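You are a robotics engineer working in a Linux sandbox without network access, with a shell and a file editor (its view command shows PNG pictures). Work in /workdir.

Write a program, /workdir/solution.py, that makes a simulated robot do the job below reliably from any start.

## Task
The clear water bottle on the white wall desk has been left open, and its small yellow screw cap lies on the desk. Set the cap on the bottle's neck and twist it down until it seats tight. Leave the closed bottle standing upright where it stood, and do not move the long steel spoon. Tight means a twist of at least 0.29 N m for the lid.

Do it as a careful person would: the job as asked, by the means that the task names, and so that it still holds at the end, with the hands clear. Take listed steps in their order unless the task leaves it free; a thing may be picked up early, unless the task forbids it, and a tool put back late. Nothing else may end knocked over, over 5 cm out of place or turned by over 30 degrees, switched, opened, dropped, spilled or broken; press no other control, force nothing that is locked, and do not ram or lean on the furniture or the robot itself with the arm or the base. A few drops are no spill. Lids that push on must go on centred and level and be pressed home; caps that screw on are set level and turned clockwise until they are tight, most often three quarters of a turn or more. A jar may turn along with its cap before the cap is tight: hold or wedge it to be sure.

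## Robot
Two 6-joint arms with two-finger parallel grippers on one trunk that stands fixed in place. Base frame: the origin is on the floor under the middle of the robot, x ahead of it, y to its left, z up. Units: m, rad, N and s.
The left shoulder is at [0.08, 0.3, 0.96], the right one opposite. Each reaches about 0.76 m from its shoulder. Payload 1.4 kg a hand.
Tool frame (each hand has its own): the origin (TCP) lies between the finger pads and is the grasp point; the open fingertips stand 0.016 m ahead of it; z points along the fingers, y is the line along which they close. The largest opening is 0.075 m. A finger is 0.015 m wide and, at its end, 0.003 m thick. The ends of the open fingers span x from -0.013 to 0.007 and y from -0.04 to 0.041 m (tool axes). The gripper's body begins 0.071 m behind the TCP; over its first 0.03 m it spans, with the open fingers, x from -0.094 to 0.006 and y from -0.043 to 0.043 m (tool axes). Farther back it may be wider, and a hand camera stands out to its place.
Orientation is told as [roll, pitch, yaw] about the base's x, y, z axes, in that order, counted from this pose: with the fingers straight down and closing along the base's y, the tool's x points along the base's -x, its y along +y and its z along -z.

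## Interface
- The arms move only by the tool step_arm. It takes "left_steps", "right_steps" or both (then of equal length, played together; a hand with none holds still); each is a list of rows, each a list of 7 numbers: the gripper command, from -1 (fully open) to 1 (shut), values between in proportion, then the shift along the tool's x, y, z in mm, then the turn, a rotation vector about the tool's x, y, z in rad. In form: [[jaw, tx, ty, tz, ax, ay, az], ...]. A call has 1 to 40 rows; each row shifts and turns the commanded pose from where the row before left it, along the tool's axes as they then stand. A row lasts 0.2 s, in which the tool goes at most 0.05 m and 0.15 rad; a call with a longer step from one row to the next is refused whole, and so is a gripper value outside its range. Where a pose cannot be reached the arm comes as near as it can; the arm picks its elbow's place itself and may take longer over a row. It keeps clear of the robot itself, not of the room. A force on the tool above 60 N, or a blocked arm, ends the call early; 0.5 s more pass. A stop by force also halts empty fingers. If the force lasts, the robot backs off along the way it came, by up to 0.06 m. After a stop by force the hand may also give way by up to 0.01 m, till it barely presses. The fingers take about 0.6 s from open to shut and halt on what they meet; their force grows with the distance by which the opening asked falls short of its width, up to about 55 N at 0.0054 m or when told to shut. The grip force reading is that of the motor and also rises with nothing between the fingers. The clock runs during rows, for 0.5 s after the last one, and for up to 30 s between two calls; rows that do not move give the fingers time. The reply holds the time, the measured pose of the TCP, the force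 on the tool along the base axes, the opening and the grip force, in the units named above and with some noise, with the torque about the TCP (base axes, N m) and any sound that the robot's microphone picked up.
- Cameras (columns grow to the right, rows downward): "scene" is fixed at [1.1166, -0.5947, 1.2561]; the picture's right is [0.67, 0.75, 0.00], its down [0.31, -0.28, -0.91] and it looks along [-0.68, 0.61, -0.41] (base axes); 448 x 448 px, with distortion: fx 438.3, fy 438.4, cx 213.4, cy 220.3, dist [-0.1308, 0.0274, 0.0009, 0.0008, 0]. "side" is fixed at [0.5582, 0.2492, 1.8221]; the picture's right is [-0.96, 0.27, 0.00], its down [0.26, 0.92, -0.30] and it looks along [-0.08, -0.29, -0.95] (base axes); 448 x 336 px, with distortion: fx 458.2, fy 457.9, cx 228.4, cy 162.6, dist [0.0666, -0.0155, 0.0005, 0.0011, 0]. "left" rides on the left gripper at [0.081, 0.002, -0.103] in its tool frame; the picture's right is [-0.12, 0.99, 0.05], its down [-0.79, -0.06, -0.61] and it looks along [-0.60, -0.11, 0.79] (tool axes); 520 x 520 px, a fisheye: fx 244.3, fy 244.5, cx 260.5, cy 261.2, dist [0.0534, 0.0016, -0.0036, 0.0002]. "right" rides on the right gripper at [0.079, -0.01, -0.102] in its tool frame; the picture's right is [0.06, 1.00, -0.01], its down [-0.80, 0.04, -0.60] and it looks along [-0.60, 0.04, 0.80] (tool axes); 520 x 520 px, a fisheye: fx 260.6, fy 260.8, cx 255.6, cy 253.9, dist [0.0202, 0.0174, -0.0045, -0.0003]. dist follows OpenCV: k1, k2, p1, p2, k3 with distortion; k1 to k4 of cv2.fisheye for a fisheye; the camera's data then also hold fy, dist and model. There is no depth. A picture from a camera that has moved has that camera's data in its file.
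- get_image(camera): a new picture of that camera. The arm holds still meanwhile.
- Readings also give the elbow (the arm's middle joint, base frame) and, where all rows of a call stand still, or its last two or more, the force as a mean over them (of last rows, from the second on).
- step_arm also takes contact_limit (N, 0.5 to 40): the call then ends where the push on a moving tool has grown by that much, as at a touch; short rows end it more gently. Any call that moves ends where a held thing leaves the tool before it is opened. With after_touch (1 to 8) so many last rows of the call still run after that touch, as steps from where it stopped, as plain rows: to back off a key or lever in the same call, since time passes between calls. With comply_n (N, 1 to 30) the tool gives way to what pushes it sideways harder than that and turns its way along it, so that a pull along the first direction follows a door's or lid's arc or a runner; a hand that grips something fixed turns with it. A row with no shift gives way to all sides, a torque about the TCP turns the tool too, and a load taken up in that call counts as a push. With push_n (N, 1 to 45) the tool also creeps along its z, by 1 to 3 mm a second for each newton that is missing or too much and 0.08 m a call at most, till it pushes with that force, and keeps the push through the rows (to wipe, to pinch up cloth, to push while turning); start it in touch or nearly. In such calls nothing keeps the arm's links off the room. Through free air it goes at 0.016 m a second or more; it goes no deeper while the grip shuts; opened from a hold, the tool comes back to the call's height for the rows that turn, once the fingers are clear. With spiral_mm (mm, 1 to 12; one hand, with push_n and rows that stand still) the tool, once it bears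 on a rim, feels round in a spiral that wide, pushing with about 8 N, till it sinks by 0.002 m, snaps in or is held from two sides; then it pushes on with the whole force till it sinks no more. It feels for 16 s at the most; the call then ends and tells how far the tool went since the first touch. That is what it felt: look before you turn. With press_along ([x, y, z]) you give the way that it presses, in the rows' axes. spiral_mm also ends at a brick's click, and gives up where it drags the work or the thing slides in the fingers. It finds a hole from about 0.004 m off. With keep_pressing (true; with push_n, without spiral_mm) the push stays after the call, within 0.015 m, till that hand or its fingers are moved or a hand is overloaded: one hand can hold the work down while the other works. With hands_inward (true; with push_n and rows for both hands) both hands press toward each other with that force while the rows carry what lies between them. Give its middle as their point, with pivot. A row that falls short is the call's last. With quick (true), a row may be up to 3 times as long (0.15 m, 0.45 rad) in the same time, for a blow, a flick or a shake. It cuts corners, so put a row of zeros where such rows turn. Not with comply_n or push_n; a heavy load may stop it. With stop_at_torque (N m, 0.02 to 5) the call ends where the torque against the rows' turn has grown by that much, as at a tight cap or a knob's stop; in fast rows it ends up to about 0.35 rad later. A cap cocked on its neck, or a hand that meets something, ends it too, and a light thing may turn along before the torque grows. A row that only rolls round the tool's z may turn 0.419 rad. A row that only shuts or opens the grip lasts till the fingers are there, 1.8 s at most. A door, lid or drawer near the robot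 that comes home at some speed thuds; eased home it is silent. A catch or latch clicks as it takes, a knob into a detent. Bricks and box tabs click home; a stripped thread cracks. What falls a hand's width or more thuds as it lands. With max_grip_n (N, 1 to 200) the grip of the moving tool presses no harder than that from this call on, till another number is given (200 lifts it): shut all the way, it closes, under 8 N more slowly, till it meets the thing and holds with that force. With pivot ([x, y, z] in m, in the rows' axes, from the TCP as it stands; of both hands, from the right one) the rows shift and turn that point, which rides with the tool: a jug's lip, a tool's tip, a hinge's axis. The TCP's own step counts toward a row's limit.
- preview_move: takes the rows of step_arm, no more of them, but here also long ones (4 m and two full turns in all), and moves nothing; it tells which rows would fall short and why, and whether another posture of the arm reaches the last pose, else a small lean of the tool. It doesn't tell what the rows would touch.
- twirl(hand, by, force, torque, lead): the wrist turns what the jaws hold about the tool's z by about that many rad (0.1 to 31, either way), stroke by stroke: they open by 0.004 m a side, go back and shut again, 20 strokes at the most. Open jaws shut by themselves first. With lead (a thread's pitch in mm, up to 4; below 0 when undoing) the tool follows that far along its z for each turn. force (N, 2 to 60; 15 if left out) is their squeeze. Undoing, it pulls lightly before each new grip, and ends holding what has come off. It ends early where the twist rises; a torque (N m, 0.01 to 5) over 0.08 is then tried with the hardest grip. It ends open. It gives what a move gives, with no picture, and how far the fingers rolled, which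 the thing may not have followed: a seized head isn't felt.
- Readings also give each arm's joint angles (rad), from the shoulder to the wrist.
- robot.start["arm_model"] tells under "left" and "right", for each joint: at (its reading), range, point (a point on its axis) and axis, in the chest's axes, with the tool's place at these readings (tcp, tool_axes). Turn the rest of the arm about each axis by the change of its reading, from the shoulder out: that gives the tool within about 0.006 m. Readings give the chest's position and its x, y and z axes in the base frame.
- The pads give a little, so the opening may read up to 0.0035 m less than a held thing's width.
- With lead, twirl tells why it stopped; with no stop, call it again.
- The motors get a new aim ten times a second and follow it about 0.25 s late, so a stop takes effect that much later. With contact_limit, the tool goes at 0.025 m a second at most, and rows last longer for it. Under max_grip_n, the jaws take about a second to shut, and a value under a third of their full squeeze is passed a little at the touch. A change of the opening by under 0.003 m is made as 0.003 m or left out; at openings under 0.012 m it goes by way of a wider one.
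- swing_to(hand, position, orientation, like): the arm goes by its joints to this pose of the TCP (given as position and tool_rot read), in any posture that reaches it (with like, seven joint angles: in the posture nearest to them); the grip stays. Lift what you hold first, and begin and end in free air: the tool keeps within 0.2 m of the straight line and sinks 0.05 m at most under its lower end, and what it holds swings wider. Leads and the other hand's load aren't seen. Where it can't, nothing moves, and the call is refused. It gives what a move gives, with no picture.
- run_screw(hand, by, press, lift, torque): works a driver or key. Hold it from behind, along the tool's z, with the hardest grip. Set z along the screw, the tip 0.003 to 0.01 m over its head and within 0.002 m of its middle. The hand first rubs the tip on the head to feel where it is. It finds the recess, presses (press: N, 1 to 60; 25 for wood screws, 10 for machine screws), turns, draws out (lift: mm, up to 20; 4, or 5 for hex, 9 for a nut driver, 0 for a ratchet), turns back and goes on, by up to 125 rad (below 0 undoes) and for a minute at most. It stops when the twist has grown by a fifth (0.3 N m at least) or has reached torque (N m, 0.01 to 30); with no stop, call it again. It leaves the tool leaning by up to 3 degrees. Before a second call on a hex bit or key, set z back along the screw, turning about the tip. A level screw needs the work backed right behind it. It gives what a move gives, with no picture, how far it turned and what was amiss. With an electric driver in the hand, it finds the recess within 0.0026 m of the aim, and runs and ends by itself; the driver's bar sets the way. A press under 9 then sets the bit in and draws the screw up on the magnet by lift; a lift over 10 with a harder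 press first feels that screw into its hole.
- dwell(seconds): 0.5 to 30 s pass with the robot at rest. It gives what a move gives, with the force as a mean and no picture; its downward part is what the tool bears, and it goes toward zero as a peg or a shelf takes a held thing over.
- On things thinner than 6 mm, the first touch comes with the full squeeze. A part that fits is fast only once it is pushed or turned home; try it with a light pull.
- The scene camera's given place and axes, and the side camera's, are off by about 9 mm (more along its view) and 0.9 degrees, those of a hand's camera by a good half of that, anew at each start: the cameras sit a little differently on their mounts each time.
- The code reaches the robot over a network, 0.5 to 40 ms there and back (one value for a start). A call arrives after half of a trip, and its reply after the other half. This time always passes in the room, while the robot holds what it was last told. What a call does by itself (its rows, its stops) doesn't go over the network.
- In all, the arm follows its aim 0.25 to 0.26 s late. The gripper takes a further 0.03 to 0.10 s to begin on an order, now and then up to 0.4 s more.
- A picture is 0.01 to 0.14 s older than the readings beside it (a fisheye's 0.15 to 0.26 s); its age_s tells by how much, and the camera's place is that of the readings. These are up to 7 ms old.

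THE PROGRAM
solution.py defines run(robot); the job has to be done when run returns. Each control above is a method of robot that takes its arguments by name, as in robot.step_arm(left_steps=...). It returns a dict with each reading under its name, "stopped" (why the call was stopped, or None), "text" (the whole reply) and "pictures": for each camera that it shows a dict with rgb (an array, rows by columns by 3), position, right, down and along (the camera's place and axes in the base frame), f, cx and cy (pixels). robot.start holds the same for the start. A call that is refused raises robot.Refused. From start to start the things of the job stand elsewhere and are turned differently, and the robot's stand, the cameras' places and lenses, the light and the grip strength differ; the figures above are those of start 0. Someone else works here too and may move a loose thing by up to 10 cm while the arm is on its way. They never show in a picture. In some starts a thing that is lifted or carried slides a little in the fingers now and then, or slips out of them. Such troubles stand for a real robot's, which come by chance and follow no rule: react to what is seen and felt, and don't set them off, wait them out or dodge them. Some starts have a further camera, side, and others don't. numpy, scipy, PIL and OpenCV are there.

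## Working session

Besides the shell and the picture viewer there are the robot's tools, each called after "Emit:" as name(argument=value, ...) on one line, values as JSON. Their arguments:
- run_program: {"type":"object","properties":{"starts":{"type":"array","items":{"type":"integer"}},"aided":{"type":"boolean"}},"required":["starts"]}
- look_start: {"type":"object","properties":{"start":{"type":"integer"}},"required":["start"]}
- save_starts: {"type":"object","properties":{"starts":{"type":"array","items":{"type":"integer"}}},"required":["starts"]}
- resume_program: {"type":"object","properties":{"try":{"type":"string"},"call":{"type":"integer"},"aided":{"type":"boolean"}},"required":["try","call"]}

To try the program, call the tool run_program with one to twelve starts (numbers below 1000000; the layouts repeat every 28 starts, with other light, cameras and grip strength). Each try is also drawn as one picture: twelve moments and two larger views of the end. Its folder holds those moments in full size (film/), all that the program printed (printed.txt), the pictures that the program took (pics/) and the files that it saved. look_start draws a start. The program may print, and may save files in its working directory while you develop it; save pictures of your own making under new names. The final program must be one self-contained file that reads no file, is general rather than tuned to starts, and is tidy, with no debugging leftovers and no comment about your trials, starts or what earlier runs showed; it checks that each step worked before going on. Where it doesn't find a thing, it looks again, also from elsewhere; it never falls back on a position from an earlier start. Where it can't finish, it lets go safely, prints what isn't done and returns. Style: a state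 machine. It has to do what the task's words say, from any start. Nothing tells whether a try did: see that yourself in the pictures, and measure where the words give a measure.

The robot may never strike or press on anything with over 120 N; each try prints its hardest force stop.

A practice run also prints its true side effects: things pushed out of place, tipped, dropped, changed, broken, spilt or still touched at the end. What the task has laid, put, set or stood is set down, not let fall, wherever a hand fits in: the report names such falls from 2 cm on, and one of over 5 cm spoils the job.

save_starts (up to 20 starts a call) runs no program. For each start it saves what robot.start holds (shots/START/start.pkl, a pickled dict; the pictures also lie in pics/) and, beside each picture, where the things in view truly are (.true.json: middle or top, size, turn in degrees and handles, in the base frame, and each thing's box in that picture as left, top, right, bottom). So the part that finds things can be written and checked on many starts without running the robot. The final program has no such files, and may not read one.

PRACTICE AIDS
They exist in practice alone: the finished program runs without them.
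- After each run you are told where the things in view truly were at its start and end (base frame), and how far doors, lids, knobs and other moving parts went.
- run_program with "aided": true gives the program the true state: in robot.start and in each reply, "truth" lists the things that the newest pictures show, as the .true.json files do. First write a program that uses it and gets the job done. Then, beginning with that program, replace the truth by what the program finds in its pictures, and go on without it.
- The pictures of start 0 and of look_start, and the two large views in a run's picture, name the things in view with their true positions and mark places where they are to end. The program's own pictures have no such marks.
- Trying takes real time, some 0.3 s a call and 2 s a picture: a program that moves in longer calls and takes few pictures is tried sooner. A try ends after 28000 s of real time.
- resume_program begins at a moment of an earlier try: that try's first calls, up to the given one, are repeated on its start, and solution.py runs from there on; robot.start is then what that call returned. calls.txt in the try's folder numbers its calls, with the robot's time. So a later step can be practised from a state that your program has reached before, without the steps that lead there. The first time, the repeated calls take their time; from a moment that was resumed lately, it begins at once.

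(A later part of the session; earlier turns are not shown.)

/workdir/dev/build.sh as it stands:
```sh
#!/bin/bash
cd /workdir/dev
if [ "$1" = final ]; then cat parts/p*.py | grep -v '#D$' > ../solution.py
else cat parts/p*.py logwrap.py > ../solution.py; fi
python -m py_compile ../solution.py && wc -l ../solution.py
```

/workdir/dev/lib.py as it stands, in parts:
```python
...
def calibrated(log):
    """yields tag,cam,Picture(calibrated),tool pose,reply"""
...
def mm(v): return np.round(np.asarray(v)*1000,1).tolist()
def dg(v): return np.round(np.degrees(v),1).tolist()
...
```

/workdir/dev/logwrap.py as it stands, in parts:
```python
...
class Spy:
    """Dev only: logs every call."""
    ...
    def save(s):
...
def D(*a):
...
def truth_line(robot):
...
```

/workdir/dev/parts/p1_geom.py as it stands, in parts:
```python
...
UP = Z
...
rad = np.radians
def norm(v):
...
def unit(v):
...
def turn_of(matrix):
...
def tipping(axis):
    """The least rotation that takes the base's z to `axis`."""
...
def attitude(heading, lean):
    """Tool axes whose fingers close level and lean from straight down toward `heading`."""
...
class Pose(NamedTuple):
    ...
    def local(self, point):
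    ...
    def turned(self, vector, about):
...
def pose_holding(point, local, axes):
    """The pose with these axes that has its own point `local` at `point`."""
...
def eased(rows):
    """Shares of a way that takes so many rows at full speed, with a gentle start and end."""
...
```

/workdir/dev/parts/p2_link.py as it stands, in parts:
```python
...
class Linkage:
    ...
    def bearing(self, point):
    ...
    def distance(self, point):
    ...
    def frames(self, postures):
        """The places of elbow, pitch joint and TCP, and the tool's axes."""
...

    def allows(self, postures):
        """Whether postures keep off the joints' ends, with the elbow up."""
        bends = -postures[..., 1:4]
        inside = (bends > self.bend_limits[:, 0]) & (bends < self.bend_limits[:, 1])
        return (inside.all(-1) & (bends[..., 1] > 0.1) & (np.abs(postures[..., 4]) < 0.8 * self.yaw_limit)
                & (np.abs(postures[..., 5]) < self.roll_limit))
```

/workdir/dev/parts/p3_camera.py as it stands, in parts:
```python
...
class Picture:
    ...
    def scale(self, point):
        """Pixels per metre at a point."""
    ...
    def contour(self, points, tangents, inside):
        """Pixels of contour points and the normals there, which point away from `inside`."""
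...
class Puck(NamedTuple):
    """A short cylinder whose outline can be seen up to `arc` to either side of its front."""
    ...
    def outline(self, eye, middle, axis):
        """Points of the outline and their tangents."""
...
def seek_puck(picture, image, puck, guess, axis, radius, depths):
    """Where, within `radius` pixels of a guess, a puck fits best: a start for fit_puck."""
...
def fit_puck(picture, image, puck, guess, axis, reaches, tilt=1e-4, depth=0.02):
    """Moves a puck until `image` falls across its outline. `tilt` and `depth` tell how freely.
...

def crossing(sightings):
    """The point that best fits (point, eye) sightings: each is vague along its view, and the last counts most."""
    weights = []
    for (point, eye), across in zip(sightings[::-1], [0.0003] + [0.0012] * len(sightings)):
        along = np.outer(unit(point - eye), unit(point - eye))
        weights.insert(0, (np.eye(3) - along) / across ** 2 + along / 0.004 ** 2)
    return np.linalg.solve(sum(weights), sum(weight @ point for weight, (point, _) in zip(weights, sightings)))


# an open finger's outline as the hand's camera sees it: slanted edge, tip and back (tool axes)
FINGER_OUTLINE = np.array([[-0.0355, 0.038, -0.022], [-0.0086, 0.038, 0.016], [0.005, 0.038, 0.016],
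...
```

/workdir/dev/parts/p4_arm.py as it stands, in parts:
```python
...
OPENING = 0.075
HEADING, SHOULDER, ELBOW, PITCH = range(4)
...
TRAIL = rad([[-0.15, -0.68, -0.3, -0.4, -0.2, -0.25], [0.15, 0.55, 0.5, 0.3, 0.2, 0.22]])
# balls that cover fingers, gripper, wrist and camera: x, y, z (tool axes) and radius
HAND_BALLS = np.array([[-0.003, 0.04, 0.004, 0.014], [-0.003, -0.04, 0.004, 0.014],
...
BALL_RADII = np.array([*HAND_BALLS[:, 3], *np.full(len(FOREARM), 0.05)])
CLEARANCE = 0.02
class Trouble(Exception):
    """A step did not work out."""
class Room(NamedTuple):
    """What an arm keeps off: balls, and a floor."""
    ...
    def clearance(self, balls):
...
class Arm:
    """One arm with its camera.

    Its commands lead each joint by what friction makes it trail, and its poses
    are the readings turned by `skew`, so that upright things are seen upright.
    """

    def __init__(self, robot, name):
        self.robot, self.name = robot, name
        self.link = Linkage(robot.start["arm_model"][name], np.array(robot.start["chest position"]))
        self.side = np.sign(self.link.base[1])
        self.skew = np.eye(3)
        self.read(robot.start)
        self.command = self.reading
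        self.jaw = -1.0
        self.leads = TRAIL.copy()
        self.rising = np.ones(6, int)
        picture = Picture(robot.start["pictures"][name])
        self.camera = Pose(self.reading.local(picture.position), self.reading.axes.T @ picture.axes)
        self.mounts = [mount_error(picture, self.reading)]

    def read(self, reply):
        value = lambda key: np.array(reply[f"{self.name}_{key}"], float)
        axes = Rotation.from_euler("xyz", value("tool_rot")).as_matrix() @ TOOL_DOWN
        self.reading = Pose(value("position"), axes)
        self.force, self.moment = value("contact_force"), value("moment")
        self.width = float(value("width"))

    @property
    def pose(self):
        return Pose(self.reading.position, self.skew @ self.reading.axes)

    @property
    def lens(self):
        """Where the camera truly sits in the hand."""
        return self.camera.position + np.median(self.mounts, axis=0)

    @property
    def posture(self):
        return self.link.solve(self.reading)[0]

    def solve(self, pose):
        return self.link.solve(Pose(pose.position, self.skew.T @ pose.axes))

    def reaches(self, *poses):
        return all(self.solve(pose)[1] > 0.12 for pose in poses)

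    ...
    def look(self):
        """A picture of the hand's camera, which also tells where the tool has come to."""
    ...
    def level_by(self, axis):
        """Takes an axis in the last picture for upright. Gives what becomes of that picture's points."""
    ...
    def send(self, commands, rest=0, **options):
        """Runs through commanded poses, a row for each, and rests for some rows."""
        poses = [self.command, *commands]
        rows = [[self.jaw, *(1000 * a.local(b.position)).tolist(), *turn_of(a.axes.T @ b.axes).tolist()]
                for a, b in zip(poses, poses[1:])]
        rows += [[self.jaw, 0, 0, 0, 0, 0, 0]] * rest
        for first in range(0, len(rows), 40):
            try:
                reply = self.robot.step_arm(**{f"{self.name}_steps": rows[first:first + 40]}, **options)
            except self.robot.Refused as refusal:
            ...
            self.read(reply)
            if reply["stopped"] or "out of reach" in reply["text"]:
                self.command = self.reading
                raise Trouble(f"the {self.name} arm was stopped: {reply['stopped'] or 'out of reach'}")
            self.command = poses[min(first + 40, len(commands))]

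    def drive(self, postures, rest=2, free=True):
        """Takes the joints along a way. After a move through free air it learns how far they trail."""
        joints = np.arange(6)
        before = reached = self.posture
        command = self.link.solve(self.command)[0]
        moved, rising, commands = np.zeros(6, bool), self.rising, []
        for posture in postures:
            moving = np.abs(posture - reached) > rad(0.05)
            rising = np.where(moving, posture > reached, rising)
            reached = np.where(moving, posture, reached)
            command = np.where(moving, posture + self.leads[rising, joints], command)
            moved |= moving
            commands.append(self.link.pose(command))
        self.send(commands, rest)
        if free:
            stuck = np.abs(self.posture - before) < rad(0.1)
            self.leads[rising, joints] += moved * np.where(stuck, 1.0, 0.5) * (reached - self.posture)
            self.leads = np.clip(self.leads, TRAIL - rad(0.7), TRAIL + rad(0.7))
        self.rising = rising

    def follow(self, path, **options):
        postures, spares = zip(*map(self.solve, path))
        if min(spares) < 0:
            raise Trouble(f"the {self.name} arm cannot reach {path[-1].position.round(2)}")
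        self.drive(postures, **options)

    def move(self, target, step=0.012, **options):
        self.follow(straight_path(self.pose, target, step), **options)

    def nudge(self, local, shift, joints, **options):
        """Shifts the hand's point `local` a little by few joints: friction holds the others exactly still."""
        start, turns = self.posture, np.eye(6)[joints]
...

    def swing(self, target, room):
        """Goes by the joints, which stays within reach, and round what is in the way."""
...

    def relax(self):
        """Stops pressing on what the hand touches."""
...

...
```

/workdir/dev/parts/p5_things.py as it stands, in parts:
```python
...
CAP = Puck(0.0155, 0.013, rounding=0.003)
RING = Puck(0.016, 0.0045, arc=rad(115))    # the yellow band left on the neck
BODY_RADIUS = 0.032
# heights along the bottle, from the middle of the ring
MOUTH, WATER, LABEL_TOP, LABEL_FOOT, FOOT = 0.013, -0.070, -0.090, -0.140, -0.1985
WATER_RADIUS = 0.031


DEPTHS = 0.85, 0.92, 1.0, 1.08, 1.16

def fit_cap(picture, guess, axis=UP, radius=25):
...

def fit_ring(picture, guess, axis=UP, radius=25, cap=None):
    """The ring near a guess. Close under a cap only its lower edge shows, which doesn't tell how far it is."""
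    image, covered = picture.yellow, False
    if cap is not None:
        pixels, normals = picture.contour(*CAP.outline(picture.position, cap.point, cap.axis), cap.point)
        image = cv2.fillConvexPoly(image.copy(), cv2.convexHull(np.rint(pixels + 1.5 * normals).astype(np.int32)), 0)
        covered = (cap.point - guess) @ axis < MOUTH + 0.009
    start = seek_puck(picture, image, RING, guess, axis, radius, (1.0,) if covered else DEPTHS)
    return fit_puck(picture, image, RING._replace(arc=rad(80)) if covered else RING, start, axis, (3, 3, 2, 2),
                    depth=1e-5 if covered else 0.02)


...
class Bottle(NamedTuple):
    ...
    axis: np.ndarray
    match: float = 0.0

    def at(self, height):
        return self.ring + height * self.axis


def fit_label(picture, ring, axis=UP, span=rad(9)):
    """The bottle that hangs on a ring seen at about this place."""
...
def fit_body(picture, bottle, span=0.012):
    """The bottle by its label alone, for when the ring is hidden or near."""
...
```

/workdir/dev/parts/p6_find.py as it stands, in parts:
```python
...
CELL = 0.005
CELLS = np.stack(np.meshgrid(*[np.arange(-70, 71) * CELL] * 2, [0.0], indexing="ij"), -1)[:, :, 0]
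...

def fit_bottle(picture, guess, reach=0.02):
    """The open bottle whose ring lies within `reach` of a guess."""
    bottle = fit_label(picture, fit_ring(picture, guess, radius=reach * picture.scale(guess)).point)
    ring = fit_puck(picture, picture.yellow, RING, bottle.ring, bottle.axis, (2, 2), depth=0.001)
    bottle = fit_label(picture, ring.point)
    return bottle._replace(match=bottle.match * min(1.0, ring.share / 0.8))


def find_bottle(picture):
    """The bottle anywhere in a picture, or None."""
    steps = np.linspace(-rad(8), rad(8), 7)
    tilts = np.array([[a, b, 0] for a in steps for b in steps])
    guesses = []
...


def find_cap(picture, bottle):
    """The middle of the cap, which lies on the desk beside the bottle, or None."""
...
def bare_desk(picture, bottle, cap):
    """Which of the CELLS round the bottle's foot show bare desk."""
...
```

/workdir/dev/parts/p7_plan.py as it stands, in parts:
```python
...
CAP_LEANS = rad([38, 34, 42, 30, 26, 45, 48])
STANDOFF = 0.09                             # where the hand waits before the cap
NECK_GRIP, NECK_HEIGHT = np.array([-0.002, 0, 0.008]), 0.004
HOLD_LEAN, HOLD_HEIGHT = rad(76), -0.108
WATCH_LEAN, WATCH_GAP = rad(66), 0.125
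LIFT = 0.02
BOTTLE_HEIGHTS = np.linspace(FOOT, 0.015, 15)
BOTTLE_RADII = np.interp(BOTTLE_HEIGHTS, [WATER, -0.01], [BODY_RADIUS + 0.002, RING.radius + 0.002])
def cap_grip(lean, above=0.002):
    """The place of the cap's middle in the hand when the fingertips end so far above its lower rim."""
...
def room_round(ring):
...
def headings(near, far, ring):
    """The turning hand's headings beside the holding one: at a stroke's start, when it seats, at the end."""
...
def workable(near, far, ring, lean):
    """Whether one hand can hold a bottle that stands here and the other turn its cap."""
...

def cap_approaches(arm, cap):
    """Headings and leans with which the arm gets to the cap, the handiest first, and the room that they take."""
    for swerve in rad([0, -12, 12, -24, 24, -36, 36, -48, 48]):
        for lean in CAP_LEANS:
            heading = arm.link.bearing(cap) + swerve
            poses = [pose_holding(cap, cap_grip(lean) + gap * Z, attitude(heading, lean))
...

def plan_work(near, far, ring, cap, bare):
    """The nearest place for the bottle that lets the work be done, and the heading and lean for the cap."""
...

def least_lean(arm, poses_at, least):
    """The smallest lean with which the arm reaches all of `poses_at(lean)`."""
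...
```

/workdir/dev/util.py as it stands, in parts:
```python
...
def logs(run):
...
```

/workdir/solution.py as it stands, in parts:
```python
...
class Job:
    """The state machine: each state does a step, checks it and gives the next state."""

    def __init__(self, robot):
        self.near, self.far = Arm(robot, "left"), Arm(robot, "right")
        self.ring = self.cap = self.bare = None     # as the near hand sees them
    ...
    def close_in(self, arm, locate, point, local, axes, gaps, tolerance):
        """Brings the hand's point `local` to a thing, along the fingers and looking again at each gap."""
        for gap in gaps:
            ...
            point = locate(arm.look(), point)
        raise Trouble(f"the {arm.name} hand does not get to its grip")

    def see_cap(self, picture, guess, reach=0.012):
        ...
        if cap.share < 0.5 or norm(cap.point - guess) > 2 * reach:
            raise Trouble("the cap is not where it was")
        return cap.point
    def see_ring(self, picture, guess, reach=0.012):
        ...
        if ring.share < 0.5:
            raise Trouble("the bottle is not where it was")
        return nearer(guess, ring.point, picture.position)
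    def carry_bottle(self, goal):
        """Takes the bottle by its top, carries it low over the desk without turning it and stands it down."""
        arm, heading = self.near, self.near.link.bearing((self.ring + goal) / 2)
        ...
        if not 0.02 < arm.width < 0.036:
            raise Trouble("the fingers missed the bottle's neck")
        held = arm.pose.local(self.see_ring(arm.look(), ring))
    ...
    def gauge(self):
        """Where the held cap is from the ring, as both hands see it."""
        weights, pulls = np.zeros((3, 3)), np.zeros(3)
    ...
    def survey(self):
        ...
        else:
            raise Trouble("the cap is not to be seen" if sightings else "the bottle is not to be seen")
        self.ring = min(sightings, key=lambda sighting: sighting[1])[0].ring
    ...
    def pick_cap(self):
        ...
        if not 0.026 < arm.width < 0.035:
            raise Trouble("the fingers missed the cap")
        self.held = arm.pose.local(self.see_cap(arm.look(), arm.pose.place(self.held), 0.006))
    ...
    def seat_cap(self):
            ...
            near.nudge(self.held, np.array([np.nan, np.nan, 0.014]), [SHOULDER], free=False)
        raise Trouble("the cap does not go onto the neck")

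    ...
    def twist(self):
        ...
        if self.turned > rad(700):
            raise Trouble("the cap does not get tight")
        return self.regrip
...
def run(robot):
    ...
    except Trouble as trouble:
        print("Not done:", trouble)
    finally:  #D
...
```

View /workdir/m1.png

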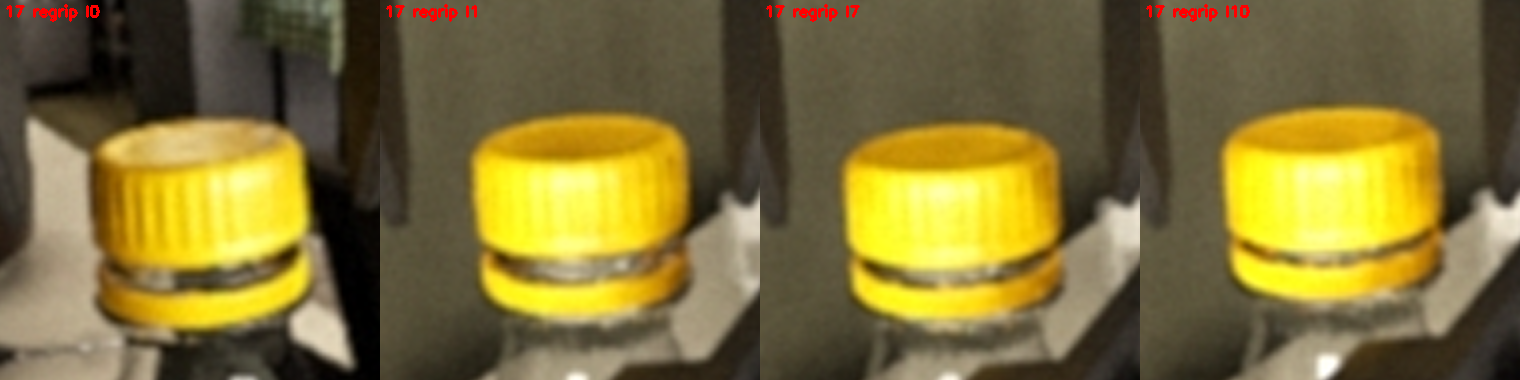

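```bash
cd /workdir/dev && cp -r parts parts_v12 && python - <<'EOF'
import re
def sub(path, old, new):
    s=open(path).read(); assert s.count(old)==1,(path,old,s.count(old)); open(path,'w').write(s.replace(old,new))

# ---- linkage
sub('parts/p2_link.py','''    def allows(self, postures):''','''    def slopes(self, posture, local=(0, 0, 0)):
        """How far each joint moves the hand's point `local`, per rad."""
        _, _, positions, axes = self.frames(posture + 1e-4 * np.eye(7, 6))
        places = positions + axes @ local
        return (places[:6] - places[6]) * 1e4

    def allows(self, postures):''')

# ---- arm
p='parts/p4_arm.py'
sub(p,'''# balls that cover''','''STIFFNESS = np.array([80, 80, 80, 10, 10, 14])      # N m per rad
# balls that cover''')
sub(p,'''    Its commands lead each joint by what friction makes it trail, and its poses
    are the readings turned by `skew`, so that upright things are seen upright.''','''    Its commands lead each joint by what friction and load make it trail, and its
    poses are the readings turned by `skew`, so that upright things are seen upright.''')
sub(p,'''        self.jaw = -1.0
        self.leads = TRAIL.copy()
        self.rising = np.ones(6, int)
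''','''        self.jaw, self.load = -1.0, 0.0
        self.leads = TRAIL.copy()
''')
sub(p,'''    def solve(self, pose):
        return self.link.solve(Pose(''','''    @property
    def aim(self):
        """The commanded posture."""
        return self.link.solve(self.command)[0]

    def sag(self, posture):
        """How far each joint gives under a newton in the fingers."""
        return self.link.slopes(posture)[:, 2] / STIFFNESS

    def solve(self, pose):
        return self.link.solve(Pose(''')
s=open(p).read()
a=s.index('            if reply["stopped"] or'); b=s.index('    def follow(')
s=s[:a]+'''            if reply["stopped"] or "out of reach" in reply["text"]:
                self.anchor(reply)
                raise Trouble(f"the {self.name} arm was stopped: {reply['stopped'] or 'out of reach'}")
            self.command = poses[min(first + 40, len(commands))]

    def anchor(self, reply):
        """After a stop the commanded pose is unknown: this sets it to where the hand has come."""
        self.command, self.load = self.reading, 0.0
        position, orientation, like = (reply[f"{self.name}_{key}"] for key in ("position", "tool_rot", "joint angles"))
        try:
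            self.read(self.robot.swing_to(hand=self.name, position=position, orientation=orientation, like=like))
        except self.robot.Refused:
            pass

    def ramp(self, aim, rows=3, rest=1):
        start = self.aim
        self.send([self.link.pose(start + share * (aim - start)) for share in eased(rows)], rest)

    def drive(self, postures, rest=2, free=True):
        """Takes the joints along a way. After a move through free air it learns how far they trail."""
        joints, reached, aim = np.arange(6), self.posture, self.aim
        moved, rising, commands = np.zeros(6, bool), np.zeros(6, int), []
        for posture in postures:
            moving = np.abs(posture - reached) > rad(0.05)
            rising = np.where(moving, posture > reached, rising)
            reached = np.where(moving, posture, reached)
            aim = np.where(moving, posture + self.leads[rising, joints] + self.load * self.sag(posture), aim)
            moved |= moving
            commands.append(self.link.pose(aim))
        self.send(commands, rest)
        if free:
            self.leads[rising, joints] += 0.3 * moved * (reached - self.posture)
            self.leads = np.clip(self.leads, TRAIL - rad(0.5), TRAIL + rad(0.5))

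'''+s[b:]
a=s.index('    def nudge('); b=s.index('    def swing(')
s=s[:a]+'''    def nudge(self, local, shift, joints, weights=(1, 1, 1), tries=10):
        """Shifts the hand's point `local` a little, by few joints. They stick and slip, so it tries repeatedly."""
        goal, middle = self.pose.place(local) + shift, self.leads.mean(0)
        for _ in range(tries):
            posture, change = self.posture, np.zeros(6)
            slopes = self.link.slopes(posture, local) * weights
            miss = (goal - self.pose.place(local)) * weights
            change[joints] = np.linalg.lstsq(slopes[joints].T, miss, rcond=0.05)[0]
            moving = norm(slopes) * np.abs(change) > 0.0006
            if not moving.any():
                break
            lead = self.aim - posture
            lead = np.where(moving & ((lead - middle) * change > 0), lead, middle)
            self.ramp(posture + lead + moving * change, max(2, norm(miss) / 0.004))
        D('      nudge', _, mm(goal - self.pose.place(local)))  #D

'''+s[b:]
a=s.index('    def relax(')
s=s[:a]+'''    def bear(self, load):
        """Takes up so many newtons of weight."""
        self.ramp(self.aim + (load - self.load) * self.sag(self.posture), 4, rest=2)
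        self.load = load

    def relax(self):
        """Stops pressing on what the hand touches."""
        self.ramp(self.posture + self.leads.mean(0), 1)
        self.load = 0.0

    def back_off(self, distance, rise=0.0):
        """Draws the hand back along its fingers, as far as it can up to that distance."""
        for share in (1.0, 0.6, 0.3):
            target = self.pose.shifted(share * (rise * UP - distance * self.pose.axes[:, 2]))
            if self.solve(target)[1] > 0.02:
                return self.move(target)

    def open(self, width=OPENING):
        self.jaw = 1 - 2 * width / OPENING
        self.send([], rest=3)

    def shut(self, force):
        self.jaw = 1.0
        self.send([], rest=2, max_grip_n=force)

    def holds(self, width):
        return self.jaw == 1 and abs(self.width - width) < 0.14 * width
'''
open(p,'w').write(s)

# ---- things
p='parts/p5_things.py'
sub(p,'''BODY_RADIUS = 0.032
# heights along the bottle, from the middle of the ring
MOUTH, WATER, LABEL_TOP, LABEL_FOOT, FOOT = 0.013, -0.070, -0.090, -0.140, -0.1985
WATER_RADIUS = 0.031


DEPTHS''','''CLOSURE = Puck(0.0157, 0.0192, rounding=0.003)      # that band together with the cap on it
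NECK_RADIUS, WATER_RADIUS, BODY_RADIUS = 0.013, 0.031, 0.032
# heights along the bottle, from the middle of the ring
MOUTH, WATER, LABEL_TOP, LABEL_FOOT, FOOT = 0.013, -0.070, -0.090, -0.140, -0.1985
ON_RIM, SET_ON, SCREWED_ON = MOUTH + CAP.height / 2, 0.0132, 0.011      # of the cap's middle
TOPS = {False: (RING, 0.0), True: (CLOSURE, 0.0073)}      # the yellow part of an open and a capped bottle
DEPTHS''')
sub(p,'''def fit_ring(picture, guess, axis=UP, radius=25, cap=None):
    """The ring near a guess. Close under a cap only its lower edge shows, which doesn't tell how far it is."""
    image, covered = picture.yellow, False
    if cap is not None:
        pixels, normals = picture.contour(*CAP.outline(picture.position, cap.point, cap.axis), cap.point)
        image = cv2.fillConvexPoly(image.copy(), cv2.convexHull(np.rint(pixels + 1.5 * normals).astype(np.int32)), 0)
        covered = (cap.point - guess) @ axis < MOUTH + 0.009
    start = seek_puck(picture, image, RING, guess, axis, radius, (1.0,) if covered else DEPTHS)
    return fit_puck(picture, image, RING._replace(arc=rad(80)) if covered else RING, start, axis, (3, 3, 2, 2),
                    depth=1e-5 if covered else 0.02)
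''','''def fit_top(picture, guess, capped, reach):
    """The ring of an open or capped bottle, within `reach` of a guess."""
    puck, height = TOPS[capped]
    start = seek_puck(picture, picture.yellow, puck, guess + height * UP, UP, reach * picture.scale(guess), DEPTHS)
    top = fit_puck(picture, picture.yellow, puck, start, UP, (3, 3, 2, 2))
    return top._replace(point=top.point - height * UP)


def fit_ring(picture, guess, cap, radius):
    """The ring under a cap. Close under it only its lower edge shows, which doesn't tell how far it is."""
    pixels, normals = picture.contour(*CAP.outline(picture.position, cap.point, cap.axis), cap.point)
    hull = cv2.convexHull(np.rint(pixels + 1.5 * normals).astype(np.int32))
    image = cv2.fillConvexPoly(picture.yellow.copy(), hull, 0)
    if cap.point[2] - guess[2] < MOUTH + 0.009:
        puck, depths, depth = RING._replace(arc=rad(80)), (1.0,), 1e-5
    else:
        puck, depths, depth = RING, DEPTHS, 0.02
    start = seek_puck(picture, image, RING, guess, UP, radius, depths)
    return fit_puck(picture, image, puck, start, UP, (3, 3, 2, 2), depth=depth)
''')
sub(p,'''    match: float = 0.0

    def at''','''    match: float = 0.0
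    capped: bool = False

    def at''')

p='parts/p6_find.py'
s=open(p).read()
a=s.index('def fit_bottle('); b=s.index('def find_bottle(')
s=s[:a]+'''def fit_bottle(picture, guess, reach=0.02):
    """The bottle, open or capped, whose ring lies within `reach` of a guess."""
    bottles = []
    for capped, (puck, height) in TOPS.items():
        bottle = fit_label(picture, fit_top(picture, guess, capped, reach).point)
        top = fit_puck(picture, picture.yellow, puck, bottle.at(height), bottle.axis, (2, 2), depth=0.001)
        bottle = fit_label(picture, top.point - height * bottle.axis)
        bottles.append(bottle._replace(match=bottle.match * min(1.0, top.share / 0.8), capped=capped))
    return max(bottles, key=lambda bottle: bottle.match)


'''+s[b:]
open(p,'w').write(s)

p='parts/p7_plan.py'
s=open(p).read()
a=s.index('def plan_work('); b=s.index('def least_lean(')
s=s[:a]+'''def free_radius(bare):
    """For each of the CELLS: how far round it the desk is bare."""
    return ndimage.distance_transform_edt(np.pad(ndimage.binary_closing(bare, iterations=2), 1))[1:-1, 1:-1] * CELL


def plan_work(near, far, ring, cap, bare):
    """The nearest place for the bottle that lets the work be done, and the heading and lean for the cap.

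    `cap` is None where it is on the neck already.
    """
    approaches = [(None, lean, None) for lean in CAP_LEANS] if cap is None else list(cap_approaches(near, cap))
    free = free_radius(bare)
    offsets = CELLS[::2, ::2][((free > 0.065) & (norm(CELLS) > 0.03))[::2, ::2]]
    for offset in [np.zeros(3), *offsets[np.argsort(norm(offsets))]]:
        way, slack = np.linspace(0, 1, 20)[:, None] * offset, 0.015 * offset.any()
        if slack and ndimage.map_coordinates(free, (way - CELLS[0, 0])[:, :2].T / CELL, order=0).min() < 0.02:
            continue
        if cap is not None:
            to_cap = norm((ring + way - cap)[:, :2])
            if to_cap.min() < min(0.065, to_cap[0]):
                continue
        room, leans = room_round(ring + offset)._replace(floor=0.0), {}
        for heading, lean, balls in approaches:
            if balls is None or room.clearance(balls).min() > CLEARANCE + slack:
                if lean not in leans:
                    leans[lean] = workable(near, far, ring + offset + slack * X, lean)
                if leans[lean]:
                    return ring + offset, heading, lean
    raise Trouble("there is no place where both hands can work on the bottle")


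def plan_rest(arm, ring, cap, bare, lean):
    """The bare spot nearest to where the cap lay at which the arm can lay it down, and the heading for that."""
    spots = ring * [1, 1, 0] + cap * UP + CELLS[::3, ::3][(free_radius(bare) > 0.04)[::3, ::3]]
    room = room_round(ring)._replace(floor=0.0)
    for spot in spots[np.argsort(norm(spots - cap))]:
        for heading, _, balls in cap_approaches(arm, spot, [lean]):
            if room.clearance(balls).min() > CLEARANCE:
                return spot, heading
    raise Trouble("there is no place to lay the cap down")


'''+s[b:]
s=s.replace('def cap_approaches(arm, cap):','def cap_approaches(arm, cap, leans=CAP_LEANS):').replace('''        for lean in CAP_LEANS:
            heading = arm.link''','''        for lean in leans:
            heading = arm.link''').replace('LIFT = 0.02\n','LIFT = 0.018\n')
open(p,'w').write(s)
EOF
cat > parts/p8_job.py <<'EOF'


# ------------------------------------------------------------------ the job

# where the left hand looks over the desk from (the right one: mirrored): position, heading and lean
LOOKOUTS = [([0.37, 0.27, 1.08], rad(-20), rad(38)), ([0.36, 0.11, 1.08], rad(0), rad(28)),
            ([0.38, 0.38, 1.08], rad(-38), rad(28))]
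NARROW = 0.048              # the opening round the cap
FIRM, TIGHT = 0.32, 0.45    # N m over the twist that the running thread and the joints' friction show
PATIENCE = 6                # troubles after which it only clears up


def along_view(picture, seen, guess, trust):
    """A better guess: a picture tells the direction well, and the distance only so far as it is trusted."""
    eye = picture.position
    return eye + unit(seen - eye) * (trust * norm(seen - eye) + (1 - trust) * norm(guess - eye))


def heading_of(pose):
    return np.arctan2(pose.axes[1, 2], pose.axes[0, 2])


class Job:
    """The state machine: each state does a step, checks it and gives the next state.

    The near hand handles the cap. The far one watches it being set on and holds the bottle.
    """

    def __init__(self, robot):
        self.near, self.far = Arm(robot, "left"), Arm(robot, "right")
        self.ring = self.cap = None             # as the near hand sees them
        self.far_ring = None                    # as the far hand sees it
        self.surveyed = self.aside = self.bare = None       # the ring, the cap from it and the desk round it
        self.place = self.heading = self.lean = None        # the plan
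        self.stood = None                       # where the ring was before the bottle was shifted
        self.load, self.held = None, None       # what the near hand has off its support, and where in the hand
        self.capped = self.tight = self.checked = False
        self.turned, self.twists, self.troubles = 0.0, [], 0

    # -- helpers

    @property
    def shifted(self):
        return self.stood is not None and norm((self.ring - self.stood)[:2]) > 0.02

    def room(self, arm):
        other = self.far if arm is self.near else self.near
        balls = other.balls(other.posture)
        if self.ring is None:
            return Room(balls, BALL_RADII, 0.0)
        bottle = room_round(self.ring)
        return Room(np.vstack([balls, bottle.middles]), np.hstack([BALL_RADII, bottle.radii]), bottle.floor + 0.02)

    def swing(self, arm, pose):
        arm.swing(pose, self.room(arm))

    def go_to_lookout(self, arm, number=0):
        position, heading, lean = LOOKOUTS[number]
        self.swing(arm, Pose(np.array(position) * [1, arm.side, 1], attitude(heading * arm.side, lean)))

    def close_in(self, arm, locate, point, local, axes, gaps, tolerance):
        """Brings the hand's point `local` to a thing, along the fingers and looking again at each gap."""
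        for gap in gaps:
            arm.move(pose_holding(point, local + gap * Z, axes), step=0.012 if gap else 0.006, free=gap > 0)
            point = locate(arm.look(), point)
        for _ in range(5):
            miss = point - arm.pose.place(local)
            D('  miss', mm(miss @ axes))  #D
            if np.all(np.abs(miss @ axes) < tolerance):
                arm.relax()
                return point
            arm.nudge(local, miss, [HEADING, SHOULDER, PITCH], weights=(0.6, 0.6, 0.6), tries=6)
            point = locate(arm.look(), point)
        raise Trouble(f"the {arm.name} hand does not get to its grip")

    def see_cap(self, picture, guess, reach=0.012):
        cap = fit_cap(picture, guess, radius=reach * picture.scale(guess))
        D('  cap', mm(cap.point - guess), round(cap.share, 2), dg(cap.axis[:2]))  #D
        if cap.share < 0.5 or norm(cap.point - guess) > 2 * reach:
            raise Trouble("the cap is not where it was")
        return cap.point

    def see_ring(self, picture, guess, reach=0.012):
        ring = fit_top(picture, guess, self.capped, reach)
        D('  ring', mm(ring.point - guess), round(ring.share, 2))  #D
        if ring.share < 0.5:
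            raise Trouble("the bottle is not where it was")
        return along_view(picture, ring.point, guess, 0.5)

    def see_bottle(self, picture):
        bottle = fit_bottle(picture, self.ring, 0.04)
        D('  bottle', mm(bottle.ring - self.ring), round(bottle.match, 2), dg(bottle.axis[:2]), bottle.capped, self.tr())  #D
        if bottle.match < 0.4:
            raise Trouble("the bottle is not where it was")
        return bottle

    def carry_bottle(self, goal):
        """Takes the bottle by its top, carries it low over the desk without turning it and stands it down."""
        arm, heading = self.near, self.near.link.bearing((self.ring + goal) / 2)
        height, radius = (SCREWED_ON, CAP.radius) if self.capped else (NECK_HEIGHT, NECK_RADIUS)
        at = lambda ring, lean, gap: pose_holding(ring + height * UP, NECK_GRIP + gap * Z, attitude(heading, lean))
        lean = least_lean(arm, lambda lean: [at(ring + [0.008, 0, 2 * LIFT], lean, gap)
                                             for ring in (self.ring, goal) for gap in (0, STANDOFF)], rad(32))
        axes = attitude(heading, lean)
        D('carry', mm(goal - self.ring), dg(lean))  #D
        self.swing(arm, at(self.ring, lean, STANDOFF))
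        self.ring = self.close_in(arm, self.see_ring, self.see_ring(arm.look(), self.ring, 0.025),
                                  NECK_GRIP - height * axes[2], axes, (0.04, 0.015, 0), 0.003)
        if self.stood is None:
            self.stood = self.ring
        arm.shut(40)
        D('  width', arm.width)  #D
        if not arm.holds(2 * radius):
            raise Trouble("the fingers missed the bottle's neck")
        self.load, self.held = "bottle", arm.pose.local(self.see_ring(arm.look(), self.ring))
        goal = np.array([*goal[:2], self.ring[2]])
        arm.bear(2.5)
        for place in (self.ring, goal):
            target = pose_holding(place + LIFT * UP, self.held, axes)
            arm.move(target, step=0.008, free=False)
            for _ in range(3):
                short = target.position[2] - arm.pose.position[2]
                D('  short', mm(short), round(arm.load, 1), mm(arm.pose.place(self.held) - place), dg(turn_of(arm.pose.axes @ axes.T)), self.tr())  #D
                if abs(short) < 0.004:
                    break
                arm.bear(arm.load + short / (arm.sag(arm.posture) ** 2 @ STIFFNESS))
            self.held = arm.pose.local(self.see_ring(arm.look(), arm.pose.place(self.held)))
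            D('  lifted', self.tr())  #D
        self.stand_bottle(goal)

    def stand_bottle(self, goal):
        arm = self.near
        arm.move(arm.pose.shifted(goal - arm.pose.place(self.held)), step=0.004, free=False)
        arm.bear(-1.0)
        self.ring = arm.pose.place(self.held)
        D('  down', mm(self.ring - goal), arm.force, self.tr())  #D
        arm.relax()
        arm.open()
        self.load = None
        arm.back_off(STANDOFF)

    def gauge(self):
        """Where the held cap is from the ring, as both hands see it."""
        first = self.near.look()
        cap = fit_cap(first, self.near.pose.place(self.held), radius=8)
        ring = fit_ring(first, self.ring, cap, 12)
        point = along_view(first, cap.point, self.near.pose.place(self.held), 0.5)
        self.held, self.ring = self.near.pose.local(point), along_view(first, ring.point, self.ring, 0.5)
        second = self.far.look()
        far_cap = fit_cap(second, self.far_ring + point - self.ring, radius=8)
        far_ring = fit_ring(second, self.far_ring, far_cap, 5)
        self.far_ring = along_view(second, far_ring.point, self.far_ring, 0.0)
        D('    shares', *np.round([cap.share, ring.share, far_cap.share, far_ring.share], 2), dg(cap.axis[:2]), dg(far_cap.axis[:2]))  #D
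        if min(cap.share, far_cap.share, ring.share, far_ring.share) < 0.3:
            raise Trouble("cap and neck are not where they were")
        offset = crossing([first.position - self.ring, second.position - self.far_ring],
                          [cap.point - first.position, far_cap.point - second.position])
        self.ring = point - offset
        D('  gauge', mm(offset), self.tr())  #D
        return offset

    def post_watch(self):
        """Puts the far hand's camera before the neck."""
        arm = self.far
        axes = attitude(arm.link.bearing(self.ring), WATCH_LEAN)
        self.swing(arm, pose_holding(self.ring + 0.01 * UP, WATCH_GAP * Z, axes))
        bottle = self.see_bottle(arm.look())
        self.far_ring = arm.level_by(bottle.axis)(bottle.ring)

    def grip_cap(self, cap, heading, gaps):
        """Grips the cap where it sits on the neck."""
        arm = self.near
        locate = lambda picture, guess: along_view(picture, self.see_cap(picture, guess, 0.008), guess, 0.5)
        cap = self.close_in(arm, locate, locate(arm.look(), cap), cap_grip(self.lean), attitude(heading, self.lean),
                            gaps, 0.0025)
        arm.shut(45)
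        if not arm.holds(2 * CAP.radius):
            raise Trouble("the fingers missed the cap")
        self.held, self.ring = arm.pose.local(cap), cap - SCREWED_ON * UP

    # -- states

    def rise(self):
        for arm in (self.near, self.far):
            position = arm.pose.position
            arm.move(Pose(position + 0.13 * UP, attitude(arm.link.bearing(position), rad(10))), step=0.025)
        return self.survey

    def survey(self):
        """Finds bottle, cap and bare desk from several lookouts."""
        bottles, distances, asides, bare = [], [], [], []

        def look_from(arm, number):
            self.go_to_lookout(arm, number)
            picture = arm.look()
            bottle = find_bottle(picture)
            if bottle is not None:
                cap = None if self.load else find_cap(picture, bottle)
                bottles.append(bottle)
                distances.append(norm(bottle.ring - picture.position))
                asides.extend([] if cap is None else [(cap - bottle.ring) @ tipping(bottle.axis)])
                bare.append(bare_desk(picture, bottle, cap))
                D(' sight', arm.name, number, mm(bottle.ring), round(bottle.match, 2), bottle.capped, None if cap is None else mm(asides[-1]))  #D

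        for arm in (self.near, self.far):
            look_from(arm, 0)
        if bottles and self.ring is None:
            self.near, self.far = sorted((self.near, self.far), key=lambda arm: arm.link.distance(bottles[0].ring))
        for arm in (self.near, self.far):
            for number in range(1, len(LOOKOUTS)):
                look_from(arm, number)
            if asides or bottles and (self.load or bottles[np.argmin(distances)].capped):
                break
            self.go_to_lookout(arm)
        if not bottles:
            raise Trouble("the bottle is not to be seen")
        self.ring, self.surveyed, self.bare = bottles[np.argmin(distances)].ring, None, np.any(bare, axis=0)
        if not self.load:
            self.cap, self.aside = None, np.median(asides, axis=0) if asides else None
        return self.study

    def study(self):
        """Looks at the bottle from close by, which also tells the upright and whether the cap is on."""
        arm, heading = self.near, self.near.link.bearing(self.ring)
        view = lambda lean: [pose_holding(self.ring, 0.135 * Z, attitude(heading, lean))]
        self.swing(arm, view(least_lean(arm, view, rad(32)))[0])
        picture = arm.look()
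        bottle = self.see_bottle(picture)
        cap = None if bottle.capped or self.load else find_cap(picture, bottle)
        levelled = arm.level_by(bottle.axis)
        self.ring, self.capped = levelled(bottle.ring), bottle.capped
        self.tight &= self.capped
        if self.surveyed is None:
            self.surveyed = self.ring
        if cap is not None:
            self.cap = levelled(cap)
        elif self.cap is None and self.aside is not None:
            self.cap = self.ring + self.aside
        return self.plan

    def plan(self):
        bare = ndimage.shift(self.bare, (self.surveyed - self.ring)[:2] / CELL, order=0)
        quitting = self.troubles > PATIENCE
        if self.load:
            if workable(self.near, self.far, self.ring, self.lean) and not quitting:
                return self.seat_cap
            self.cap, self.heading = plan_rest(self.near, self.ring, self.cap, bare, self.lean)
            return self.lay_cap
        if self.tight or quitting:
            self.checked = True
            return self.put_back if self.shifted else self.leave
        if self.cap is None and not self.capped:
            raise Trouble("the cap is not to be seen")
        cap = None if self.capped else self.cap
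        self.place, self.heading, self.lean = plan_work(self.near, self.far, self.ring, cap, bare)
        D(' plan', mm(self.ring), None if cap is None else (mm(cap), dg(self.heading - self.near.link.bearing(self.cap))), mm(self.place - self.ring), dg(self.lean))  #D
        if norm(self.place - self.ring) > 0:
            return self.shift_bottle
        return self.resume if self.capped else self.pick_cap

    def shift_bottle(self):
        self.carry_bottle(self.place)
        return self.study

    def pick_cap(self):
        arm, axes, grip = self.near, attitude(self.heading, self.lean), cap_grip(self.lean)
        self.swing(arm, pose_holding(self.cap, grip + STANDOFF * Z, axes))
        self.cap = self.see_cap(arm.look(), self.cap, 0.025)
        arm.open(NARROW)
        self.cap = self.close_in(arm, self.see_cap, self.cap, grip, axes, (0.035, 0.012, 0), 0.002)
        arm.shut(25)
        D('  width', arm.width)  #D
        if not arm.holds(2 * CAP.radius):
            raise Trouble("the fingers missed the cap")
        self.load, self.held = "cap", arm.pose.local(self.cap)
        arm.back_off(STANDOFF)
        self.held = arm.pose.local(self.see_cap(arm.look(), arm.pose.place(self.held), 0.008))
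        D('  held', mm(self.held - grip), self.tr())  #D
        return self.seat_cap

    def lay_cap(self):
        arm = self.near
        target = pose_holding(self.cap, self.held, attitude(self.heading, self.lean))
        self.swing(arm, target.shifted(-STANDOFF * target.axes[:, 2]))
        arm.move(target.shifted(0.012 * UP))
        arm.nudge(self.held, -0.035 * UP, [SHOULDER], tries=1)
        self.cap = arm.pose.place(self.held)
        arm.relax()
        arm.open(NARROW)
        self.load = None
        arm.back_off(STANDOFF)
        arm.open()
        return self.study

    def seat_cap(self):
        """Lines the cap up over the neck in both hands' views and lowers it, until it goes on."""
        arm = self.near
        axes = attitude(headings(arm, self.far, self.ring)[1], self.lean)
        over = lambda height: pose_holding(self.ring + height * UP, self.held, axes)
        self.swing(arm, over(0.04).shifted(-0.05 * axes[:, 2]))
        picture = arm.look()
        cap = fit_cap(picture, arm.pose.place(self.held), radius=15)
        ring = fit_ring(picture, self.ring, cap, 30)
        D('  ring', mm(ring.point - self.ring), round(ring.share, 2), round(cap.share, 2))  #D
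        if min(cap.share, ring.share) < 0.5:
            raise Trouble("cap and neck are not where they were")
        self.held, self.ring = arm.pose.local(cap.point), along_view(picture, ring.point, self.ring, 0.5)
        self.post_watch()
        arm.move(over(ON_RIM + 0.016))
        self.gauge()
        arm.move(over(ON_RIM + 0.005), step=0.004)
        for _ in range(24):
            arm.relax()
            offset = self.gauge()
            if norm(offset[:2]) < 0.001:
                arm.nudge(self.held, (SET_ON - 0.009 - offset[2]) * UP, [SHOULDER], (0, 0, 1), tries=1)
                offset = self.gauge()
                if offset[2] < (SET_ON + ON_RIM) / 2 and norm(offset[:2]) < 0.0025:
                    self.load, self.capped, self.turned = None, True, 0.0
                    return self.hold_bottle
            if offset[2] < ON_RIM + 0.002:
                arm.nudge(self.held, (ON_RIM + 0.005 - offset[2]) * UP, [SHOULDER], (0, 0, 0.3))
            else:
                arm.nudge(self.held, (ON_RIM + 0.005) * UP - offset, [HEADING, SHOULDER, PITCH], (1, 1, 0.3))
        raise Trouble("the cap does not go onto the neck")

    def resume(self):
        """Takes the work up again where the cap is on the neck already."""
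        self.go_to_lookout(self.near)
        self.post_watch()
        return self.hold_bottle

    def hold_bottle(self):
        arm = self.far
        axes = attitude(arm.link.bearing(self.far_ring), HOLD_LEAN)

        def see_body(picture, guess):
            """From close by, where the hand shades the label, only its sides count."""
            bottle = fit_body(picture, Bottle(guess - HOLD_HEIGHT * UP, UP))
            change = bottle.at(HOLD_HEIGHT) - guess
            D('  body', mm(change @ axes), round(bottle.match, 2), dg(bottle.axis[:2]))  #D
            if bottle.match < 0.3:
                raise Trouble("the bottle is not where it was")
            if norm(guess - arm.pose.position) > 0.045:
                return guess + change
            return guess + axes[:, 1] * (change @ axes[:, 1])

        self.close_in(arm, see_body, self.far_ring + HOLD_HEIGHT * UP, np.zeros(3), axes, (0.11, 0.06, 0.025, 0),
                      [0.008, 0.0025, 0.012])
        arm.shut(35)
        D('  width', arm.width, self.tr())  #D
        if not arm.holds(2 * BODY_RADIUS):
            raise Trouble("the fingers missed the bottle")
        return self.twist if self.near.holds(2 * CAP.radius) else self.reach_cap

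    def reach_cap(self):
        arm, cap = self.near, self.ring + SCREWED_ON * UP
        heading = headings(arm, self.far, self.ring)[1]
        self.swing(arm, pose_holding(cap, cap_grip(self.lean) + 0.05 * Z, attitude(heading, self.lean)))
        cap = self.see_ring(arm.look(), self.ring, 0.025) + SCREWED_ON * UP
        arm.open(NARROW)
        self.grip_cap(cap, heading, (0.025, 0))
        return self.twist

    def twist(self):
        """One clockwise stroke about the neck, bit by bit and pressing lightly, until the twist rises."""
        arm = self.near
        start, middle = arm.pose, arm.pose.place(self.held)
        stroke = heading_of(start) - headings(arm, self.far, self.ring)[2]
        out = []  #D
        for angle in np.arange(rad(2.5), stroke + rad(2.5), rad(2.5)):
            arm.follow([start.turned(-angle * UP, middle).shifted(-0.004 * UP)], rest=0, free=False)
            self.twists.append((arm.moment + np.cross(arm.pose.position - middle, arm.force))[2])
            out.append('%d' % round(100 * self.twists[-1]))  #D
            rise = np.array(self.twists[-6:]) - np.percentile(self.twists, 30)
            self.tight = rise[-1] > TIGHT or rise.min() > FIRM
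            if self.tight:
                break
        self.turned += heading_of(start) - heading_of(arm.pose)
        D('  twist', *out, '|', dg(self.turned), mm(arm.pose.place(self.held) - middle), arm.width, self.tr())  #D
        arm.relax()
        arm.open(NARROW)
        if self.tight:
            return self.let_go
        if self.turned > rad(720):
            self.turned = 0.0
            raise Trouble("the cap does not get tight")
        return self.regrip

    def regrip(self):
        arm = self.near
        cap = self.see_cap(arm.look(), arm.pose.place(self.held), 0.008)
        last, first = heading_of(arm.pose), headings(arm, self.far, self.ring)[0]
        arm.follow([pose_holding(cap, cap_grip(self.lean), attitude(last + (first - last) * share, self.lean))
                    for share in eased(10)])
        self.grip_cap(cap, first, ())
        return self.twist

    def let_go(self):
        self.near.open()
        self.near.back_off(0.07, rise=0.02)
        self.far.relax()
        self.far.open()
        self.far.back_off(0.11)
        self.go_to_lookout(self.far)
        return self.study

    def put_back(self):
        self.checked = False
        self.carry_bottle(self.stood)
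        return self.study

    def leave(self):
        for arm in (self.near, self.far):
            self.go_to_lookout(arm)
        self.near.look(), self.far.look()  #D
        return None

    def recover(self):
        """Gets both hands clear without dropping anything; a loose cap stays in the fingers."""
        arm = self.near
        arm.send([], rest=3)
        if self.load == "bottle" and arm.width > NECK_RADIUS:
            self.stand_bottle(arm.pose.place(self.held) * [1, 1, 0] + self.ring * UP)
        if not (self.load == "cap" and arm.holds(2 * CAP.radius)):
            self.load = None
        for arm in (self.near, self.far):
            arm.relax()
            if arm is self.near and self.load:
                arm.back_off(0.0, rise=0.025)
            else:
                arm.open()
            if self.room(arm).clearance(arm.balls(arm.posture)) < 0.04:
                arm.back_off(0.1)
        return self.survey

    def after(self, trouble):
        """The state that follows a trouble."""
        print("Trouble:", trouble)
        D('TROUBLE', trouble, self.tr())  #D
        self.troubles += 1
        self.checked = False
        return self.recover if self.troubles <= PATIENCE + 3 else None

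    def report(self):
        undone = [text for wrong, text in (
            (not self.capped, "the cap is not on the bottle"),
            (not self.tight, "the cap is not tight"),
            (self.shifted, "the bottle is not back where it stood"),
            (not self.checked, "the bottle was not seen standing at the end")) if wrong]
        print("Not done: " + "; ".join(undone) if undone else "Done: the bottle is closed tight where it stood.")


def run(robot):
    robot = Spy(robot)  #D
    job = Job(robot)
    Job.tr = lambda self: truth_line(robot)  #D
    state = job.rise
    while state:
        robot.tag = state.__name__; D(state.__name__)  #D
        try:
            state = state()
        except Trouble as trouble:
            state = job.after(trouble)
            if job.troubles > 2: state = None  #D
        except Exception:  #D
            robot.save(); raise  #D
    job.report()
    robot.save()  #D
EOF
python - <<'EOF'
p='/workdir/dev/parts/p3_camera.py'
s=open(p).read()
a=s.index('def crossing('); b=s.index("# an open finger's outline")
s=s[:a]+'''def crossing(origins, directions):
    """The point nearest to some lines."""
    across = [np.eye(3) - np.outer(ray, ray) for ray in unit(directions)]
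    return np.linalg.solve(sum(across), sum(part @ origin for part, origin in zip(across, origins)))


'''+s[b:]
open(p,'w').write(s)
EOF
./build.sh
cat > t29.py <<'EOF'
from lib import *
import sys,time
# open/capped discrimination on study/seat(far)/leave pictures
for run in map(int,sys.argv[1].split(',')):
  for s,log in logs(run).items():
    out=[]
    for tag,c,P,T,rep in calibrated(log):
        if tag in sys.argv[2].split(',') and T is not None:
            t=time.time(); b=find_bottle(P)
            out.append('%s%s:%s'%(tag[:3],c[0],'-' if b is None else '%s%.2f'%('C' if b.capped else 'o',b.match)))
    print(run,s,*out,'%.1fs'%(time.time()-t))
EOF
python t29.py 10,12 survey,study,leave
```

```text
1380 ../solution.pyTraceback (most recent call last):
  File "/workdir/dev/t29.py", line 11, in <module>
    print(run,s,*out,'%.1fs'%(time.time()-t))
                                          ^
NameError: name 't' is not defined. Did you mean: 'T'?
```

```bash
cd /workdir/dev && sed -i 's/^    out=\[\]/    out=[]; t=0/' t29.py && python t29.py 4 surveyN,surveyF 2>&1 | tail -15;  python t29.py 12 survey,study,leave; python - <<'EOF'
from lib import *
print({s:sorted({x[0] for x in l[1]}) for s,l in list(logs(10).items())[:1]})
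EOF
```

```text
4 0 surl:o0.83 surr:- 2.0s
4 2 surl:o0.82 surr:- 2.0s
4 5 surl:o0.71 surr:- 2.1s
4 9 surl:o0.60 surr:o0.60 2.0s
4 11 surl:o0.72 surr:- 2.1s
4 12 surl:o0.63 surr:- 1.9s
4 19 surl:o0.81 surr:o0.78 2.0s
4 20 surl:o0.85 surr:- 2.0s
4 22 surl:o0.75 surr:- 2.0s
4 23 surl:o0.68 surr:- 2.1s
4 24 surr:o0.56 surl:- 1.9s
4 27 surl:o0.65 surr:- 2.2s
12 7 surl:o0.67 surr:o0.64 surl:o0.81 surl:o0.63 stul:o0.79 stul:o0.80 2.2s
12 17 surl:o0.83 surr:- surl:o0.72 surl:o0.73 stul:o0.81 leal:C0.84 1.8s
12 23 surl:o0.66 surr:- surl:o0.66 surl:o0.57 stul:o0.80 stul:o0.72 1.9s
{1: ['', 's0', 's1', 's2']}
```

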